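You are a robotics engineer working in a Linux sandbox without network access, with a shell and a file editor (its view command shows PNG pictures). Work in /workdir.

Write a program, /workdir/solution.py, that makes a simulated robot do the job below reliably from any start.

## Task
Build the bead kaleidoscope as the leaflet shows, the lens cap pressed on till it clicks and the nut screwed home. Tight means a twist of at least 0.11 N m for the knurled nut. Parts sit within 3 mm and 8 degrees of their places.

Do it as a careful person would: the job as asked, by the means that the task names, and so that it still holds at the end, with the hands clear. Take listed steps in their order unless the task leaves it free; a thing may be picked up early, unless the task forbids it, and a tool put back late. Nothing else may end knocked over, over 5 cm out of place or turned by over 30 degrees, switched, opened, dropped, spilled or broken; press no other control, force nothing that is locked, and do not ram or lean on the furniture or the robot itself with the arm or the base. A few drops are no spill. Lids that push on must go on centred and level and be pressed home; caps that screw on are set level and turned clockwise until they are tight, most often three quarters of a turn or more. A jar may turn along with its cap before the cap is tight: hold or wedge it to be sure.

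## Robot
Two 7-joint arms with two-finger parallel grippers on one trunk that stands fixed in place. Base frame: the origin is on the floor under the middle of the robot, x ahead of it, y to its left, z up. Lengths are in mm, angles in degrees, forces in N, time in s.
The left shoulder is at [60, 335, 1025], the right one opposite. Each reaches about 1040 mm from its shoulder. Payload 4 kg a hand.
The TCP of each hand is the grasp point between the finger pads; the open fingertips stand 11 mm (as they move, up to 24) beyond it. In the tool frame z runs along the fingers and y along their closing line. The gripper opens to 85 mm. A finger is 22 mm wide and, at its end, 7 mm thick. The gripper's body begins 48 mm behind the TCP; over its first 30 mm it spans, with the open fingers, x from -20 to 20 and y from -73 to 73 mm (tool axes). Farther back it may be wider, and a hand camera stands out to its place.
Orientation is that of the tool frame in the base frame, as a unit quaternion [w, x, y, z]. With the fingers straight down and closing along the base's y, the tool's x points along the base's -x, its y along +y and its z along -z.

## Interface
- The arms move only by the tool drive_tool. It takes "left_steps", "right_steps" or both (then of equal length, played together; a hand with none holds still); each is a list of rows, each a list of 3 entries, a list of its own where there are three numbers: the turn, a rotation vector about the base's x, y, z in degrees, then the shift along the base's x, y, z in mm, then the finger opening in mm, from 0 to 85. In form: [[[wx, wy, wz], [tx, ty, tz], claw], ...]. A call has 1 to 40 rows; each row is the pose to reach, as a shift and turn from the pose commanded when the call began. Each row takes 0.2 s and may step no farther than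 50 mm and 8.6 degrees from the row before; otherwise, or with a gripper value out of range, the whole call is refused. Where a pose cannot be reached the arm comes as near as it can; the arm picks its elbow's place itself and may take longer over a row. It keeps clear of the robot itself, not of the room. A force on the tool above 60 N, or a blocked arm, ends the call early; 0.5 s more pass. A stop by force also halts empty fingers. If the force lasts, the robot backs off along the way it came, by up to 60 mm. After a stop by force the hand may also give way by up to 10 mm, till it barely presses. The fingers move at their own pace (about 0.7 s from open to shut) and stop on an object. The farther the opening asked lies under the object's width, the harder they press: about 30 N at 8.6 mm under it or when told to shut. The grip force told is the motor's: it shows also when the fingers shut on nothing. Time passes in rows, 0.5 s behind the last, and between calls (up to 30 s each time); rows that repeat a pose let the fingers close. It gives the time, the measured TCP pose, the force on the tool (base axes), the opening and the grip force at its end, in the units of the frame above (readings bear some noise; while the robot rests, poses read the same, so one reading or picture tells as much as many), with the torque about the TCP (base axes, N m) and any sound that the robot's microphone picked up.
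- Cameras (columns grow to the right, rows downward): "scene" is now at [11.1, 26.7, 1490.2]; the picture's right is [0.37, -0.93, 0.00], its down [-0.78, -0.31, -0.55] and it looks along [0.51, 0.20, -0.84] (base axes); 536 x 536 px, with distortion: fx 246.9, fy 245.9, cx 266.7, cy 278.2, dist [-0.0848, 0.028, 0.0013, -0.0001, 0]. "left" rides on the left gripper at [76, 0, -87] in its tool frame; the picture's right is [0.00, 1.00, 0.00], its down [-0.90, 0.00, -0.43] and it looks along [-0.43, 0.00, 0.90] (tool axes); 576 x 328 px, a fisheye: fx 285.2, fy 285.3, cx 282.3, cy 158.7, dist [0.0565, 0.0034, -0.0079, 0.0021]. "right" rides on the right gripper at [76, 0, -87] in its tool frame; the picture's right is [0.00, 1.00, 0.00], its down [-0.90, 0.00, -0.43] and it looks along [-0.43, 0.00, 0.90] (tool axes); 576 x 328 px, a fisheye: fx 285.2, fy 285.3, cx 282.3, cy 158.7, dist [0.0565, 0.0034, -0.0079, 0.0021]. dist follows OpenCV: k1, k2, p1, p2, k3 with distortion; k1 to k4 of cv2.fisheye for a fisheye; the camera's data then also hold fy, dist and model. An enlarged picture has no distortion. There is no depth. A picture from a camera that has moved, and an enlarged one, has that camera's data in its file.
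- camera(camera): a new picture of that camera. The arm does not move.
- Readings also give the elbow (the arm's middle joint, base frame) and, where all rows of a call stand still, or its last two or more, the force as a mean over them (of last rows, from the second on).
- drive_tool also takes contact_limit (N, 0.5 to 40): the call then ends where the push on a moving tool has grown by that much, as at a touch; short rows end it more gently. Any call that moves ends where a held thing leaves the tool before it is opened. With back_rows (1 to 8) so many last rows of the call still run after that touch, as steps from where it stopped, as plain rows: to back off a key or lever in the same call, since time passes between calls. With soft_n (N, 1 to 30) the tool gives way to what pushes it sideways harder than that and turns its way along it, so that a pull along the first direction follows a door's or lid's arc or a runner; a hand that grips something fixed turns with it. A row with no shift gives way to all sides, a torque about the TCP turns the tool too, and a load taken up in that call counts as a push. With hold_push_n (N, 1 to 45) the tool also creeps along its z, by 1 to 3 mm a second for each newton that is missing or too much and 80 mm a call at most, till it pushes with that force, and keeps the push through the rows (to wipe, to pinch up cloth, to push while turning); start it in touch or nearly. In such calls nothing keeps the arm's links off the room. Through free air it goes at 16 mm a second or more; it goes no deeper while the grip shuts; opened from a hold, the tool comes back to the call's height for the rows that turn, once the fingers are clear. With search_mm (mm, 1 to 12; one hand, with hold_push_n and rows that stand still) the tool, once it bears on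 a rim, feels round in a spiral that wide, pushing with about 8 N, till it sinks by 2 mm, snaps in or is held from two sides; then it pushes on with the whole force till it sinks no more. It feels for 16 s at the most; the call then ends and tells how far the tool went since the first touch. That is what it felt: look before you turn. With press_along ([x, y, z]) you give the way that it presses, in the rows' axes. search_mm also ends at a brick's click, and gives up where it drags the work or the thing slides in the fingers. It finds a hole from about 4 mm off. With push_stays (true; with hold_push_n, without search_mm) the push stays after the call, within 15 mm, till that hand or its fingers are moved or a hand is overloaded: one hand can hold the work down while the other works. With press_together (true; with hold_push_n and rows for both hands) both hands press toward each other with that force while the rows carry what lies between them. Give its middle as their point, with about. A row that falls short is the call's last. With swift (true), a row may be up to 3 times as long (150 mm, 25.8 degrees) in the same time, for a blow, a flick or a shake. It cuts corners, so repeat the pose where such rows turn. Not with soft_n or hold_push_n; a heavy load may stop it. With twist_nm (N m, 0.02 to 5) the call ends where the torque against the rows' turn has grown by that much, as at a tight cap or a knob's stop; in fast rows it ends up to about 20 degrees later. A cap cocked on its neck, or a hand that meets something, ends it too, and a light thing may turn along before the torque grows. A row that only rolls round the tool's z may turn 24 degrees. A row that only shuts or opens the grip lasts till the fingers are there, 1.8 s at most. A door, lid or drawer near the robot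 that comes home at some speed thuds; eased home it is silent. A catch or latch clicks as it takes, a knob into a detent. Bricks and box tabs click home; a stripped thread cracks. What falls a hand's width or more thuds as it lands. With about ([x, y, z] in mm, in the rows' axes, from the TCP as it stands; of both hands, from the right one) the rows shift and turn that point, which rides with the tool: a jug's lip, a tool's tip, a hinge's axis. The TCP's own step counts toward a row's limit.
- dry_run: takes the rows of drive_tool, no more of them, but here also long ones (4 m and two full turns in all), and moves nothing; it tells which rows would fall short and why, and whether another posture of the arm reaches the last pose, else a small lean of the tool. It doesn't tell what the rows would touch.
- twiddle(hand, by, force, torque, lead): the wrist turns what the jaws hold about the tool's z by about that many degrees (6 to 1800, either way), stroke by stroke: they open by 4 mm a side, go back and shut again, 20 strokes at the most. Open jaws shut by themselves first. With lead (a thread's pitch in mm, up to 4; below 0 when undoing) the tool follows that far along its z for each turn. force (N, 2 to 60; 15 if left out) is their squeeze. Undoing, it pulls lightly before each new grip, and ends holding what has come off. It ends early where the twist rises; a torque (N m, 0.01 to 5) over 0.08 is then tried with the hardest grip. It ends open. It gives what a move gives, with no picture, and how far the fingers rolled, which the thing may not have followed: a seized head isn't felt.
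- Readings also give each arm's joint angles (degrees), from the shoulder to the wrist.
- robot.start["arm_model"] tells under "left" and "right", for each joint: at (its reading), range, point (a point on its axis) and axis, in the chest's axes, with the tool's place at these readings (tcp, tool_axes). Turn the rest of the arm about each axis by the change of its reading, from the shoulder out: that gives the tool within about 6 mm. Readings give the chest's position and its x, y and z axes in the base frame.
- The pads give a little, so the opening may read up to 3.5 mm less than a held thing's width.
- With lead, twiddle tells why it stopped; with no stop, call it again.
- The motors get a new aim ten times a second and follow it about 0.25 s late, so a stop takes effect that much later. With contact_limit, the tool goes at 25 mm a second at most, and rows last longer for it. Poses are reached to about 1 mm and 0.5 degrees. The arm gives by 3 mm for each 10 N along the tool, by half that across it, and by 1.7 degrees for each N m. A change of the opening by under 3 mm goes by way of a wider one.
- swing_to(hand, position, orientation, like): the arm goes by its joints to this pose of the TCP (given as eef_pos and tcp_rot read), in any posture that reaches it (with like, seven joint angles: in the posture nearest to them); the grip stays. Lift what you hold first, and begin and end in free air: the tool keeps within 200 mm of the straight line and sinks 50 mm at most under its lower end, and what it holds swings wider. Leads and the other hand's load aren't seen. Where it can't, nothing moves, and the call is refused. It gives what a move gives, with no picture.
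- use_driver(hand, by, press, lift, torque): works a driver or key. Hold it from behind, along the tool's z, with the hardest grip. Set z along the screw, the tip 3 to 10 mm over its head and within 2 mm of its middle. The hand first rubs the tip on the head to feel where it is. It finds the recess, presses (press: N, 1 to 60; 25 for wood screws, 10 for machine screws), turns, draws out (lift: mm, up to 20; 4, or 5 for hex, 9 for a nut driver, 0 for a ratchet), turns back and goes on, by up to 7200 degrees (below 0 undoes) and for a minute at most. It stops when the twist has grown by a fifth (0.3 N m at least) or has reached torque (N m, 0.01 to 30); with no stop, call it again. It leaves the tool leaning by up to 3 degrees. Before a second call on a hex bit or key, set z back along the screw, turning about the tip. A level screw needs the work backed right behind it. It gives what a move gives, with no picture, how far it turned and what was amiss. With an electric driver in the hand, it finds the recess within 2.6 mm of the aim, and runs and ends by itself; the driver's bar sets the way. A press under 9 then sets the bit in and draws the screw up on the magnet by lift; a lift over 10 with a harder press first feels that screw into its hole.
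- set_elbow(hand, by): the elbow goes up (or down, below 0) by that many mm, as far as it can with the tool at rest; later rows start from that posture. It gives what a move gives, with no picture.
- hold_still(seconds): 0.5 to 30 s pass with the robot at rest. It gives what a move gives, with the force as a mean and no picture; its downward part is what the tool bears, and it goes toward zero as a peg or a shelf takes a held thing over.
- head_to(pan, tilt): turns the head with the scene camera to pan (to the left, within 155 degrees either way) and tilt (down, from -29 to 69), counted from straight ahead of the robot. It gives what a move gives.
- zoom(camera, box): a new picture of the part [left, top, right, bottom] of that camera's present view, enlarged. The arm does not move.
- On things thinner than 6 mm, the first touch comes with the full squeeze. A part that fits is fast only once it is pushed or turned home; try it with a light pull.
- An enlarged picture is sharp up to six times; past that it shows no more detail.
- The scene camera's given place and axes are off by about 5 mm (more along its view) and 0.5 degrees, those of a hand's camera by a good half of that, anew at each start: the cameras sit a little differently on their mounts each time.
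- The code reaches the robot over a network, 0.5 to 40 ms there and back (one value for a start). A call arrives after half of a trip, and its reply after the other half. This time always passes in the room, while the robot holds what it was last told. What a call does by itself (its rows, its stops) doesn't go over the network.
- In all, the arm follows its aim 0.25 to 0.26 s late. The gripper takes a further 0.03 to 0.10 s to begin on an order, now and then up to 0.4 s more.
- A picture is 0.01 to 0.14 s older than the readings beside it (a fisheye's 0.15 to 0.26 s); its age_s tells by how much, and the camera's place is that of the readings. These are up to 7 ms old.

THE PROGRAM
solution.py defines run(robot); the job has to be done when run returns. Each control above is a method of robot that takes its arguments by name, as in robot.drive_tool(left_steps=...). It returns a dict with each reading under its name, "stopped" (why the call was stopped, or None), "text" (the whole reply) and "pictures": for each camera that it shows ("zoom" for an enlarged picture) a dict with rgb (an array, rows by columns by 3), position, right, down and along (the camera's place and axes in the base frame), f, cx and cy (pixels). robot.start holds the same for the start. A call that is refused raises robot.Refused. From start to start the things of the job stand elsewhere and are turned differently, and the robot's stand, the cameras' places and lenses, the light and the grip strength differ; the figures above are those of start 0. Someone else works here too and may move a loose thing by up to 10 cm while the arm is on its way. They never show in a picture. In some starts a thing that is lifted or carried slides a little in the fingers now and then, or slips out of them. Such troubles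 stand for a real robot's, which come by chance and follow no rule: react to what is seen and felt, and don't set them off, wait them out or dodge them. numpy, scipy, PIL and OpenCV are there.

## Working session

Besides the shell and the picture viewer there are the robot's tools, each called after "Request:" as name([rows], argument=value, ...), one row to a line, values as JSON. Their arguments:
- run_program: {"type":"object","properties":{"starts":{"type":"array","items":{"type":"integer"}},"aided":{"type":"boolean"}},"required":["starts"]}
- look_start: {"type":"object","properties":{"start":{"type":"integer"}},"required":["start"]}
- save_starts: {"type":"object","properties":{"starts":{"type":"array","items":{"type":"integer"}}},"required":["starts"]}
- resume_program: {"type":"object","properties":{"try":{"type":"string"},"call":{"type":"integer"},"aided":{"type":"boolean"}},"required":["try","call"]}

Start 0 reads:
t: 0.0
left_eef_pos: [406.4, 492.4, 1112.8]
left_tcp_rot: [0.0, 0.0, 1.0, 0.0]
left_contact_force: [-0.3, 0.1, 0.0]
left_wrist_torque: [0.02, 0.01, 0.02]
left_gripper_width: 85.1
left_grasp_force: 0.0
left_joint angles: [0.5, 9.7, 31.8, 84.7, -5.1, 87.0, -148.8]
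left_elbow: [135.0, 338.2, 1439.4]
right_eef_pos: [375.1, -22.0, 1076.1]
right_tcp_rot: [0.0, 0.0, 1.0, 0.0]
right_contact_force: [0.5, 0.4, -0.7]
right_wrist_torque: [-0.01, -0.01, -0.02]
right_gripper_width: 85.2
right_grasp_force: 0.1
right_joint angles: [43.3, 17.9, -1.2, 79.3, 0.4, 82.8, 135.5]
right_elbow: [158.9, -244.0, 1430.3]
chest position: [-0.0, 0.0, 1024.7]
chest axes: [[1.0, 0.0, 0.0], [0.0, 1.0, 0.0], [0.0, 0.0, 1.0]]
head pan, tilt: [21.7, 56.8]
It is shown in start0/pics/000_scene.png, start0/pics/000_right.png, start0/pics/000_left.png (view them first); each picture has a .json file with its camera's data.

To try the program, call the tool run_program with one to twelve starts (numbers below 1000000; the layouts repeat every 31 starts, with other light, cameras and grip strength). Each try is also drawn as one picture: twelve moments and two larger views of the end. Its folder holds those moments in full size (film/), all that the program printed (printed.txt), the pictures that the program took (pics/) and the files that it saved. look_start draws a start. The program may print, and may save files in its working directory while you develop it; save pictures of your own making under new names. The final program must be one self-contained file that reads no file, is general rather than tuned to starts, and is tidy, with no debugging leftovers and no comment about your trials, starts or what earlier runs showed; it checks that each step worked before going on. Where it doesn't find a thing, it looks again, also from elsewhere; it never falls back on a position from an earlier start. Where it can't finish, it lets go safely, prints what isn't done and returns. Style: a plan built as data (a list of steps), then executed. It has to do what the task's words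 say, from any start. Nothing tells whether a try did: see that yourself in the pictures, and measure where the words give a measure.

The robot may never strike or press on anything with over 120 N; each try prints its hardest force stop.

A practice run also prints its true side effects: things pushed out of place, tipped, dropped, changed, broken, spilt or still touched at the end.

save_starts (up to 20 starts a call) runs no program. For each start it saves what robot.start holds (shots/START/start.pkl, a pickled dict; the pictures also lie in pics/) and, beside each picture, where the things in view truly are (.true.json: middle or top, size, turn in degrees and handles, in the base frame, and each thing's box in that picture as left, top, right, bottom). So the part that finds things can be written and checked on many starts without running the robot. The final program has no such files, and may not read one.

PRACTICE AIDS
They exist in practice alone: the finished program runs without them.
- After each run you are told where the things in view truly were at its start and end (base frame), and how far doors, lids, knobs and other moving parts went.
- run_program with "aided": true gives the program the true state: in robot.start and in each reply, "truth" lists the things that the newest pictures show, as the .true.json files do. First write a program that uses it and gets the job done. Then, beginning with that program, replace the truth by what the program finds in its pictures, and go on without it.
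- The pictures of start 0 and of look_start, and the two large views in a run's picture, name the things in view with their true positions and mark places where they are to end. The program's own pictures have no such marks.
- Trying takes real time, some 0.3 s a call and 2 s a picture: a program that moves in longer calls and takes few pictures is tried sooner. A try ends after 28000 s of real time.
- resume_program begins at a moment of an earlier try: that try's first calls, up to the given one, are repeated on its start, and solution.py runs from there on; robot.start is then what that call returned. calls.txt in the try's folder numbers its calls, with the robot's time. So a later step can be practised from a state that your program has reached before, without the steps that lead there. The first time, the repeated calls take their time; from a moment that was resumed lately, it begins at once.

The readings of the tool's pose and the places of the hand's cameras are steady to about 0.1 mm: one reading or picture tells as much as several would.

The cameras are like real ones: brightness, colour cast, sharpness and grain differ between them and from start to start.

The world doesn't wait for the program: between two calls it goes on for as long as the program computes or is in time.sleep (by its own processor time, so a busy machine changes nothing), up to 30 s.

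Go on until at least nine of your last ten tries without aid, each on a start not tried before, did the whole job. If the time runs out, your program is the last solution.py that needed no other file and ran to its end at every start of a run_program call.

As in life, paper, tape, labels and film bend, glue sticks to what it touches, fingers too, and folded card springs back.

```bash
cd /workdir; ls -laR . | head -50; cat start0/pics/*.json; nproc; free -g; python3 -V
```

```text
.:
total 16
drwxr-xr-x  4 agent agent 4096 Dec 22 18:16 .
drwxr-xr-x 22 root  root  4096 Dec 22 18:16 ..
drwxr-xr-x  2 agent agent 4096 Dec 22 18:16 pics
drwxr-xr-x  3 agent agent 4096 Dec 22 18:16 start0

./pics:
total 8
drwxr-xr-x 2 agent agent 4096 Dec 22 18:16 .
drwxr-xr-x 4 agent agent 4096 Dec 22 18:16 ..

./start0:
total 12
drwxr-xr-x 3 agent agent 4096 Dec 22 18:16 .
drwxr-xr-x 4 agent agent 4096 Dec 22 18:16 ..
drwxr-xr-x 2 agent agent 4096 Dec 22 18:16 pics

./start0/pics:
total 888
drwxr-xr-x 2 agent agent   4096 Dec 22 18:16 .
drwxr-xr-x 3 agent agent   4096 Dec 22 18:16 ..
-rw-r--r-- 1 agent agent    266 Jan  1  1970 000_left.json
-rw-r--r-- 1 agent agent 255746 Jan  1  1970 000_left.png
-rw-r--r-- 1 agent agent    270 Jan  1  1970 000_right.json
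-rw-r--r-- 1 agent agent 255781 Jan  1  1970 000_right.png
-rw-r--r-- 1 agent agent    270 Jan  1  1970 000_scene.json
-rw-r--r-- 1 agent agent 369286 Jan  1  1970 000_scene.png
{"position": [329.2, 491.6, 1200.2], "right": [0.001, 1.0, -0.0008], "down": [0.9028, -0.0005, 0.43], "along": [0.43, -0.0012, -0.9028], "f": 285.2, "cx": 282.3, "cy": 158.7, "fy": 285.3, "dist": [0.0565, 0.0034, -0.0079, 0.0021], "model": "fisheye", "age_s": 0.183}{"position": [299.4, -21.3, 1162.9], "right": [0.0006, 1.0, -0.0008], "down": [0.9027, -0.0002, 0.4303], "along": [0.4303, -0.001, -0.9027], "f": 285.2, "cx": 282.3, "cy": 158.7, "fy": 285.3, "dist": [0.0565, 0.0034, -0.0079, 0.0021], "model": "fisheye", "age_s": 0.201}{"position": [11.1, 26.7, 1490.2], "right": [0.3692, -0.9293, 0.0], "down": [-0.7775, -0.3089, -0.5477], "along": [0.509, 0.2022, -0.8367], "f": 246.9, "cx": 266.7, "cy": 278.2, "fy": 245.9, "dist": [-0.0848, 0.028, 0.0013, -0.0001, 0], "model": "radial", "age_s": 0.13}2
               total        used        free      shared  buff/cache   available
Mem:               3           0           3           0           0           3
Swap:              0           0           0
Python 3.13.15
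```

View /workdir/start0/pics/000_scene.png

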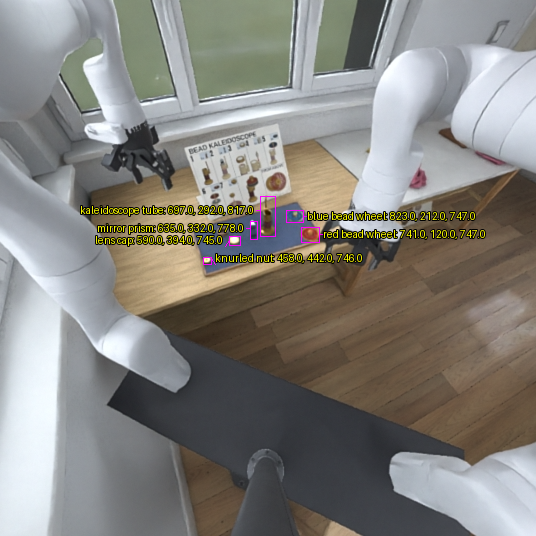

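View /workdir/start0/pics/000_right.png

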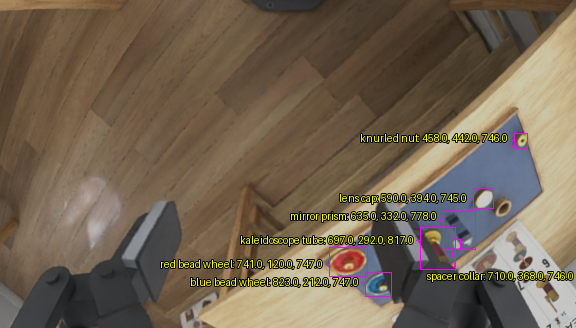

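View /workdir/start0/pics/000_left.png

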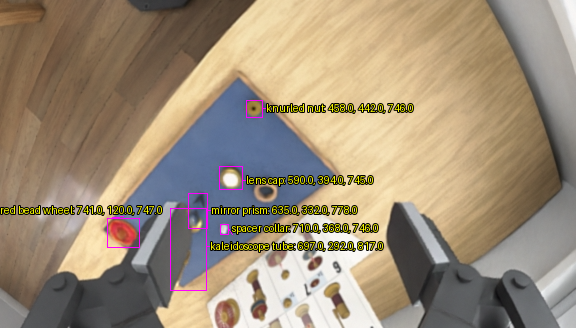

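Request:
save_starts(starts=[0,1,2,3,4,5,6,7,8,9,10,11,12,13,14,15,16,17,18,19])

```text
shots/0: start.pkl, pics/000_scene.true.json, pics/000_right.true.json, pics/000_left.true.json
shots/1: start.pkl, pics/000_scene.true.json, pics/000_right.true.json, pics/000_left.true.json
shots/2: start.pkl, pics/000_scene.true.json, pics/000_right.true.json, pics/000_left.true.json
shots/3: start.pkl, pics/000_scene.true.json, pics/000_right.true.json, pics/000_left.true.json
shots/4: start.pkl, pics/000_scene.true.json, pics/000_right.true.json, pics/000_left.true.json
shots/5: start.pkl, pics/000_scene.true.json, pics/000_right.true.json, pics/000_left.true.json
shots/6: start.pkl, pics/000_scene.true.json, pics/000_right.true.json, pics/000_left.true.json
shots/7: start.pkl, pics/000_scene.true.json, pics/000_right.true.json, pics/000_left.true.json
shots/8: start.pkl, pics/000_scene.true.json, pics/000_right.true.json, pics/000_left.true.json
shots/9: start.pkl, pics/000_scene.true.json, pics/000_right.true.json, pics/000_left.true.json
shots/10: start.pkl, pics/000_scene.true.json, pics/000_right.true.json, pics/000_left.true.json
shots/11: start.pkl, pics/000_scene.true.json, pics/000_right.true.json, pics/000_left.true.json
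shots/12: start.pkl, pics/000_scene.true.json, pics/000_right.true.json, pics/000_left.true.json
shots/13: start.pkl, pics/000_scene.true.json, pics/000_right.true.json, pics/000_left.true.json
shots/14: start.pkl, pics/000_scene.true.json, pics/000_right.true.json, pics/000_left.true.json
shots/15: start.pkl, pics/000_scene.true.json, pics/000_right.true.json, pics/000_left.true.json
shots/16: start.pkl, pics/000_scene.true.json, pics/000_right.true.json, pics/000_left.true.json
shots/17: start.pkl, pics/000_scene.true.json, pics/000_right.true.json, pics/000_left.true.json
shots/18: start.pkl, pics/000_scene.true.json, pics/000_right.true.json, pics/000_left.true.json
shots/19: start.pkl, pics/000_scene.true.json, pics/000_right.true.json, pics/000_left.true.json
```

```bash
cd /workdir; cat > solution.py <<'E'
def run(robot):
    print({k:v for k,v in robot.start.items() if k not in('pictures',)})
    r=robot.zoom(camera="scene", box=[175,115,305,245])
    print(r['text'])
    r=robot.zoom(camera="scene", box=[180,125,245,190])
    r=robot.zoom(camera="scene", box=[230,120,295,185])
    r=robot.zoom(camera="scene", box=[190,160,255,225])
    r=robot.zoom(camera="scene", box=[235,150,300,215])
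    r=robot.zoom(camera="scene", box=[190,170,330,290])
    print({k:v for k,v in r.items() if k not in('pictures',)})
    print({k:v for k,v in r['pictures']['zoom'].items() if k!='rgb'})
    print(dir(robot))
E
```

```text
(no output)
```

Request:
run_program(starts=[0], aided=true)

```text
start 0: the program ran to its end; ended at 0 s after 6 calls; force stops 0; side effects: none; picture: runs/002_start0/film.png
truly, at the start (base frame, mm): kaleidoscope tube middle [697.0, 292.0, 817.0], turned 35.0 degrees; mirror prism middle [635.0, 332.0, 778.0], turned 157.0 degrees; spacer collar middle [710.0, 368.0, 746.0], turned 74.0 degrees; blue bead wheel middle [823.0, 212.0, 747.0], turned 1.0 degrees; red bead wheel middle [741.0, 120.0, 747.0], turned -141.0 degrees; lens cap middle [590.0, 394.0, 745.0], turned 38.0 degrees; knurled nut middle [458.0, 442.0, 746.0], turned 115.0 degrees
truly, at the end (base frame, mm): kaleidoscope tube middle [697.0, 292.0, 817.0], turned 35.0 degrees; mirror prism middle [635.0, 332.0, 778.0], turned 157.0 degrees; spacer collar middle [710.0, 368.0, 746.0], turned 74.0 degrees; blue bead wheel middle [823.0, 212.0, 747.0], turned 1.0 degrees; red bead wheel middle [741.0, 120.0, 747.0], turned -141.0 degrees; lens cap middle [590.0, 394.0, 745.0], turned 38.0 degrees; knurled nut middle [458.0, 442.0, 746.0], turned 115.0 degrees
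26.0, 126.0], [-175.0, 175.0], [2.0, 145.0], [-175.0, 175.0], [-117.0, 117.0], [-175.0, 175.0]], 'point': [[60.0, -330.0, -128.4], [63.7, -333.9, 0.0], [115.2, -294.1, 200.2], [157.8, -245.2, 400.4], [300.8, -95.7, 374.3], [375.7, -21.9, 361.0], [375.5, -21.8, 193.5]], 'axis': [[0.0, 0.0, 1.0], [-0.6862, 0.7274, 0.0], [-0.2238, -0.2111, -0.9515], [-0.7002, 0.7139, 0.0063], [-0.7077, -0.6953, 0.1254], [-0.7008, 0.7134, 0.0001], [0.0, -0.0001, 1.0]], 'slides': [False, False, False, False, False, False, False], 'tcp': [375.6, -21.8, 51.5], 'tool_axes': [[-1.0, -0.0001, 0.0], [-0.0001, 1.0, 0.0001], [0.0, 0.0001, -1.0]]}}}
3.88 times; it has an f, cx and cy of its own
{'stopped': None, 'text': '3.74 times; it has an f, cx and cy of its own', '3.74 times; it has an f, cx and cy of its own': '', 'truth': [{'name': 'kaleidoscope tube', 'centre': [697.0, 292.0, 817.0], 'size': [65.0, 62.0, 157.0], 'yaw': 35.0, 'tilt': 0, 'foot_top_z': [739.0, 896.0]}, {'name': 'mirror prism', 'centre': [635.0, 332.0, 778.0], 'size': [20.0, 23.0, 78.0], 'yaw': 157.0, 'tilt': 0, 'foot_top_z': [739.0, 817.0]}, {'name': 'spacer collar', 'centre': [710.0, 368.0, 746.0], 'size': [14.0, 14.0, 14.0], 'yaw': 74.0, 'tilt': 0, 'foot_top_z': [739.0, 753.0]}, {'name': 'blue bead wheel', 'centre': [823.0, 212.0, 747.0], 'size': [77.0, 77.0, 17.0], 'yaw': 1.0, 'tilt': 0, 'foot_top_z': [739.0, 756.0]}, {'name': 'red bead wheel', 'centre': [741.0, 120.0, 747.0], 'size': [77.0, 77.0, 17.0], 'yaw': -141.0, 'tilt': 0, 'foot_top_z': [739.0, 756.0]}, {'name': 'lens cap', 'centre': [590.0, 394.0, 745.0], 'size': [42.0, 42.0, 12.0], 'yaw': 38.0, 'tilt': 0, 'foot_top_z': [739.0, 751.0]}, {'name': 'knurled nut', 'centre': [458.0, 442.0, 746.0], 'size': [27.0, 25.0, 15.0], 'yaw': 115.0, 'tilt': 0, 'foot_top_z': [739.0, 754.0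]}]}
{'position': array([  11.1,   26.7, 1490.2]), 'right': array([ 0.3693, -0.9293,  0.    ]), 'down': array([-0.7775, -0.3089, -0.5477]), 'along': array([ 0.509 ,  0.2022, -0.8367]), 'f': 923.6, 'cx': 293.8, 'cy': 454.1, 'age_s': 0.136}
['Refused', '__class__', '__delattr__', '__dict__', '__dir__', '__doc__', '__eq__', '__firstlineno__', '__format__', '__ge__', '__getattr__', '__getattribute__', '__getstate__', '__gt__', '__hash__', '__init__', '__init_subclass__', '__le__', '__lt__', '__module__', '__ne__', '__new__', '__reduce__', '__reduce_ex__', '__repr__', '__setattr__', '__sizeof__', '__static_attributes__', '__str__', '__subclasshook__', '__weakref__', '_answer', '_n', 'start']
```

```bash
cd /workdir; ls -R runs | head -60; cat runs/002_start0/printed.txt | cut -c1-6000; cat runs/002_start0/calls.txt; cat shots/0/pics/000_scene.true.json; ls shots/0/pics
```

```text
runs:
002_start0

runs/002_start0:
calls.txt
film
film.png
pics
printed.txt
solution.py

runs/002_start0/film:
00_0s.png
01_0s.png
02_0s.png
03_0s.png
04_0s.png
05_0s.png
06_0s.png
07_0s.png
08_0s.png
09_0s.png
10_0s.png
11_0s.png

runs/002_start0/pics:
000_left.json
000_left.png
000_right.json
000_right.png
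000_scene.json
000_scene.png
001_zoom.json
001_zoom.png
002_zoom.json
002_zoom.png
003_zoom.json
003_zoom.png
004_zoom.json
004_zoom.png
005_zoom.json
005_zoom.png
006_zoom.json
006_zoom.png
{'stopped': None, 'text': 't: 0.0\nleft_eef_pos: [406.4, 492.4, 1112.8]\nleft_tcp_rot: [0.0, 0.0, 1.0, 0.0]\nleft_contact_force: [-0.3, 0.1, 0.0]\nleft_wrist_torque: [0.02, 0.01, 0.02]\nleft_gripper_width: 85.1\nleft_grasp_force: 0.0\nleft_joint angles: [0.5, 9.7, 31.8, 84.7, -5.1, 87.0, -148.8]\nleft_elbow: [135.0, 338.2, 1439.4]\nright_eef_pos: [375.1, -22.0, 1076.1]\nright_tcp_rot: [0.0, 0.0, 1.0, 0.0]\nright_contact_force: [0.5, 0.4, -0.7]\nright_wrist_torque: [-0.01, -0.01, -0.02]\nright_gripper_width: 85.2\nright_grasp_force: 0.1\nright_joint angles: [43.3, 17.9, -1.2, 79.3, 0.4, 82.8, 135.5]\nright_elbow: [158.9, -244.0, 1430.3]\nchest position: [-0.0, 0.0, 1024.7]\nchest axes: [[1.0, 0.0, 0.0], [0.0, 1.0, 0.0], [0.0, 0.0, 1.0]]\nhead pan, tilt: [21.7, 56.8]', 't': 0.0, 'left_eef_pos': [406.4, 492.4, 1112.8], 'left_tcp_rot': [0.0, 0.0, 1.0, 0.0], 'left_contact_force': [-0.3, 0.1, 0.0], 'left_wrist_torque': [0.02, 0.01, 0.02], 'left_gripper_width': 85.1, 'left_grasp_force': 0.0, 'left_joint angles': [0.5, 9.7, 31.8, 84.7, -5.1, 87.0, -148.8], 'left_elbow': [135.0, 338.2, 1439.4], 'right_eef_pos': [375.1, -22.0, 1076.1], 'right_tcp_rot': [0.0, 0.0, 1.0, 0.0], 'right_contact_force': [0.5, 0.4, -0.7], 'right_wrist_torque': [-0.01, -0.01, -0.02], 'right_gripper_width': 85.2, 'right_grasp_force': 0.1, 'right_joint angles': [43.3, 17.9, -1.2, 79.3, 0.4, 82.8, 135.5], 'right_elbow': [158.9, -244.0, 1430.3], 'chest position': [-0.0, 0.0, 1024.7], 'chest axes': [[1.0, 0.0, 0.0], [0.0, 1.0, 0.0], [0.0, 0.0, 1.0]], 'head pan, tilt': [21.7, 56.8], 'truth': [{'name': 'kaleidoscope tube', 'centre':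 [697.0, 292.0, 817.0], 'size': [65.0, 62.0, 157.0], 'yaw': 35.0, 'tilt': 0, 'foot_top_z': [739.0, 896.0]}, {'name': 'mirror prism', 'centre': [635.0, 332.0, 778.0], 'size': [20.0, 23.0, 78.0], 'yaw': 157.0, 'tilt': 0, 'foot_top_z': [739.0, 817.0]}, {'name': 'spacer collar', 'centre': [710.0, 368.0, 746.0], 'size': [14.0, 14.0, 14.0], 'yaw': 74.0, 'tilt': 0, 'foot_top_z': [739.0, 753.0]}, {'name': 'blue bead wheel', 'centre': [823.0, 212.0, 747.0], 'size': [77.0, 77.0, 17.0], 'yaw': 1.0, 'tilt': 0, 'foot_top_z': [739.0, 756.0]}, {'name': 'red bead wheel', 'centre': [741.0, 120.0, 747.0], 'size': [77.0, 77.0, 17.0], 'yaw': -141.0, 'tilt': 0, 'foot_top_z': [739.0, 756.0]}, {'name': 'lens cap', 'centre': [590.0, 394.0, 745.0], 'size': [42.0, 42.0, 12.0], 'yaw': 38.0, 'tilt': 0, 'foot_top_z': [739.0, 751.0]}, {'name': 'knurled nut', 'centre': [458.0, 442.0, 746.0], 'size': [27.0, 25.0, 15.0], 'yaw': 115.0, 'tilt': 0, 'foot_top_z': [739.0, 754.0]}], 'arm_model': {'left': {'at': [0.54, 9.72, 31.82, 84.69, -5.12, 87.05, -148.82], 'range': [[-175.0, 175.0], [-126.0, 126.0], [-175.0, 175.0], [2.0, 145.0], [-175.0, 175.0], [-117.0, 117.0], [-175.0, 175.0]], 'point': [[60.0, 330.0, -128.4], [60.1, 335.4, 0.0], [95.6, 341.4, 207.4], [134.4, 335.6, 414.1], [315.8, 437.9, 402.8], [406.4, 492.5, 397.4], [406.5, 492.4, 229.9]], 'axis': [[0.0, 0.0, -1.0], [0.0095, 1.0, 0.0], [0.1689, -0.0016, 0.9856], [-0.5116, 0.8546, 0.089], [0.8545, 0.5169, -0.0516], [-0.5176, 0.8556, -0.0001], [0.0, -0.0001, -1.0]], 'slides': [False, False, False, False, False, False, False], 'tcp': [406.5, 492.3, 87.9], 'tool_axes': [[-1.0, 0.0002, 0.0], [0.0002, 1.0, -0.0001], [0.0, -0.0001, -1.0]]}, 'right': {'at': [43.33, 17.92, -1.18, 79.29, 0.36, 82.79, 135.51], 'range': [[-175.0, 175.0], [-126.0, 126.0], [-175.0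, 175.0], [2.0, 145.0], [-175.0, 175.0], [-117.0, 117.0], [-175.0, 175.0]], 'point': [[60.0, -330.0, -128.4], [63.7, -333.9, 0.0], [115.2, -294.1, 200.2], [157.8, -245.2, 400.4], [300.8, -95.7, 374.3], [375.7, -21.9, 361.0], [375.5, -21.8, 193.5]], 'axis': [[0.0, 0.0, 1.0], [-0.6862, 0.7274, 0.0], [-0.2238, -0.2111, -0.9515], [-0.7002, 0.7139, 0.0063], [-0.7077, -0.6953, 0.1254], [-0.7008, 0.7134, 0.0001], [0.0, -0.0001, 1.0]], 'slides': [False, False, False, False, False, False, False], 'tcp': [375.6, -21.8, 51.5], 'tool_axes': [[-1.0, -0.0001, 0.0], [-0.0001, 1.0, 0.0001], [0.0, 0.0001, -1.0]]}}}
3.88 times; it has an f, cx and cy of its own
{'stopped': None, 'text': '3.74 times; it has an f, cx and cy of its own', '3.74 times; it has an f, cx and cy of its own': '', 'truth': [{'name': 'kaleidoscope tube', 'centre': [697.0, 292.0, 817.0], 'size': [65.0, 62.0, 157.0], 'yaw': 35.0, 'tilt': 0, 'foot_top_z': [739.0, 896.0]}, {'name': 'mirror prism', 'centre': [635.0, 332.0, 778.0], 'size': [20.0, 23.0, 78.0], 'yaw': 157.0, 'tilt': 0, 'foot_top_z': [739.0, 817.0]}, {'name': 'spacer collar', 'centre': [710.0, 368.0, 746.0], 'size': [14.0, 14.0, 14.0], 'yaw': 74.0, 'tilt': 0, 'foot_top_z': [739.0, 753.0]}, {'name': 'blue bead wheel', 'centre': [823.0, 212.0, 747.0], 'size': [77.0, 77.0, 17.0], 'yaw': 1.0, 'tilt': 0, 'foot_top_z': [739.0, 756.0]}, {'name': 'red bead wheel', 'centre': [741.0, 120.0, 747.0], 'size': [77.0, 77.0, 17.0], 'yaw': -141.0, 'tilt': 0, 'foot_top_z': [739.0, 756.0]}, {'name': 'lens cap', 'centre': [590.0, 394.0, 745.0], 'size': [42.0, 42.0, 12.0], 'yaw': 38.0, 'tilt': 0, 'foot_top_z': [739.0, 751.0]}, {'name': 'knurled nut', 'centre': [458.0, 442.0, 746.0], 'size': [27.0, 25.0, 15.0], 'yaw': 115.0, 'tilt': 0, 'foot_top_z': [739.0, 754.0]}]}
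{'position': array([  11.1,   26.7, 1490.2]), 'right': array([ 0.3693, -0.9293,  0.    ]), 'down': array([-0.7775, -0.3089, -0.5477]), 'along': array([ 0.509 ,  0.2022, -0.8367]), 'f': 923.6, 'cx': 293.8, 'cy': 454.1, 'age_s': 0.136}
['Refused', '__class__', '__delattr__', '__dict__', '__dir__', '__doc__', '__eq__', '__firstlineno__', '__format__', '__ge__', '__getattr__', '__getattribute__', '__getstate__', '__gt__', '__hash__', '__init__', '__init_subclass__', '__le__', '__lt__', '__module__', '__ne__', '__new__', '__reduce__', '__reduce_ex__', '__repr__', '__setattr__', '__sizeof__', '__static_attributes__', '__str__', '__subclasshook__', '__weakref__', '_answer', '_n', 'start']
1 0.0 s zoom
2 0.1 s zoom
3 0.1 s zoom
4 0.1 s zoom
5 0.1 s zoom
6 0.1 s zoom
{"time_s": 0.0, "things": [{"name": "kaleidoscope tube", "centre": [697.0, 292.0, 817.0], "size": [65.0, 62.0, 157.0], "yaw": 35.0, "tilt": 0, "foot_top_z": [739.0, 896.0], "box": [260, 196, 275, 236]}, {"name": "mirror prism", "centre": [635.0, 332.0, 778.0], "size": [20.0, 23.0, 78.0], "yaw": 157.0, "tilt": 0, "foot_top_z": [739.0, 817.0], "box": [250, 221, 257, 239]}, {"name": "spacer collar", "centre": [710.0, 368.0, 746.0], "size": [14.0, 14.0, 14.0], "yaw": 74.0, "tilt": 0, "foot_top_z": [739.0, 753.0]}, {"name": "blue bead wheel", "centre": [823.0, 212.0, 747.0], "size": [77.0, 77.0, 17.0], "yaw": 1.0, "tilt": 0, "foot_top_z": [739.0, 756.0], "box": [286, 210, 303, 222]}, {"name": "red bead wheel", "centre": [741.0, 120.0, 747.0], "size": [77.0, 77.0, 17.0], "yaw": -141.0, "tilt": 0, "foot_top_z": [739.0, 756.0], "box": [301, 227, 319, 242]}, {"name": "lens cap", "centre": [590.0, 394.0, 745.0], "size": [42.0, 42.0, 12.0], "yaw": 38.0, "tilt": 0, "foot_top_z": [739.0, 751.0], "box": [229, 236, 240, 245]}, {"name":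 "knurled nut", "centre": [458.0, 442.0, 746.0], "size": [27.0, 25.0, 15.0], "yaw": 115.0, "tilt": 0, "foot_top_z": [739.0, 754.0], "box": [203, 257, 211, 264]}]}000_left.json
000_left.png
000_left.true.json
000_right.json
000_right.png
000_right.true.json
000_scene.json
000_scene.png
000_scene.true.json
```

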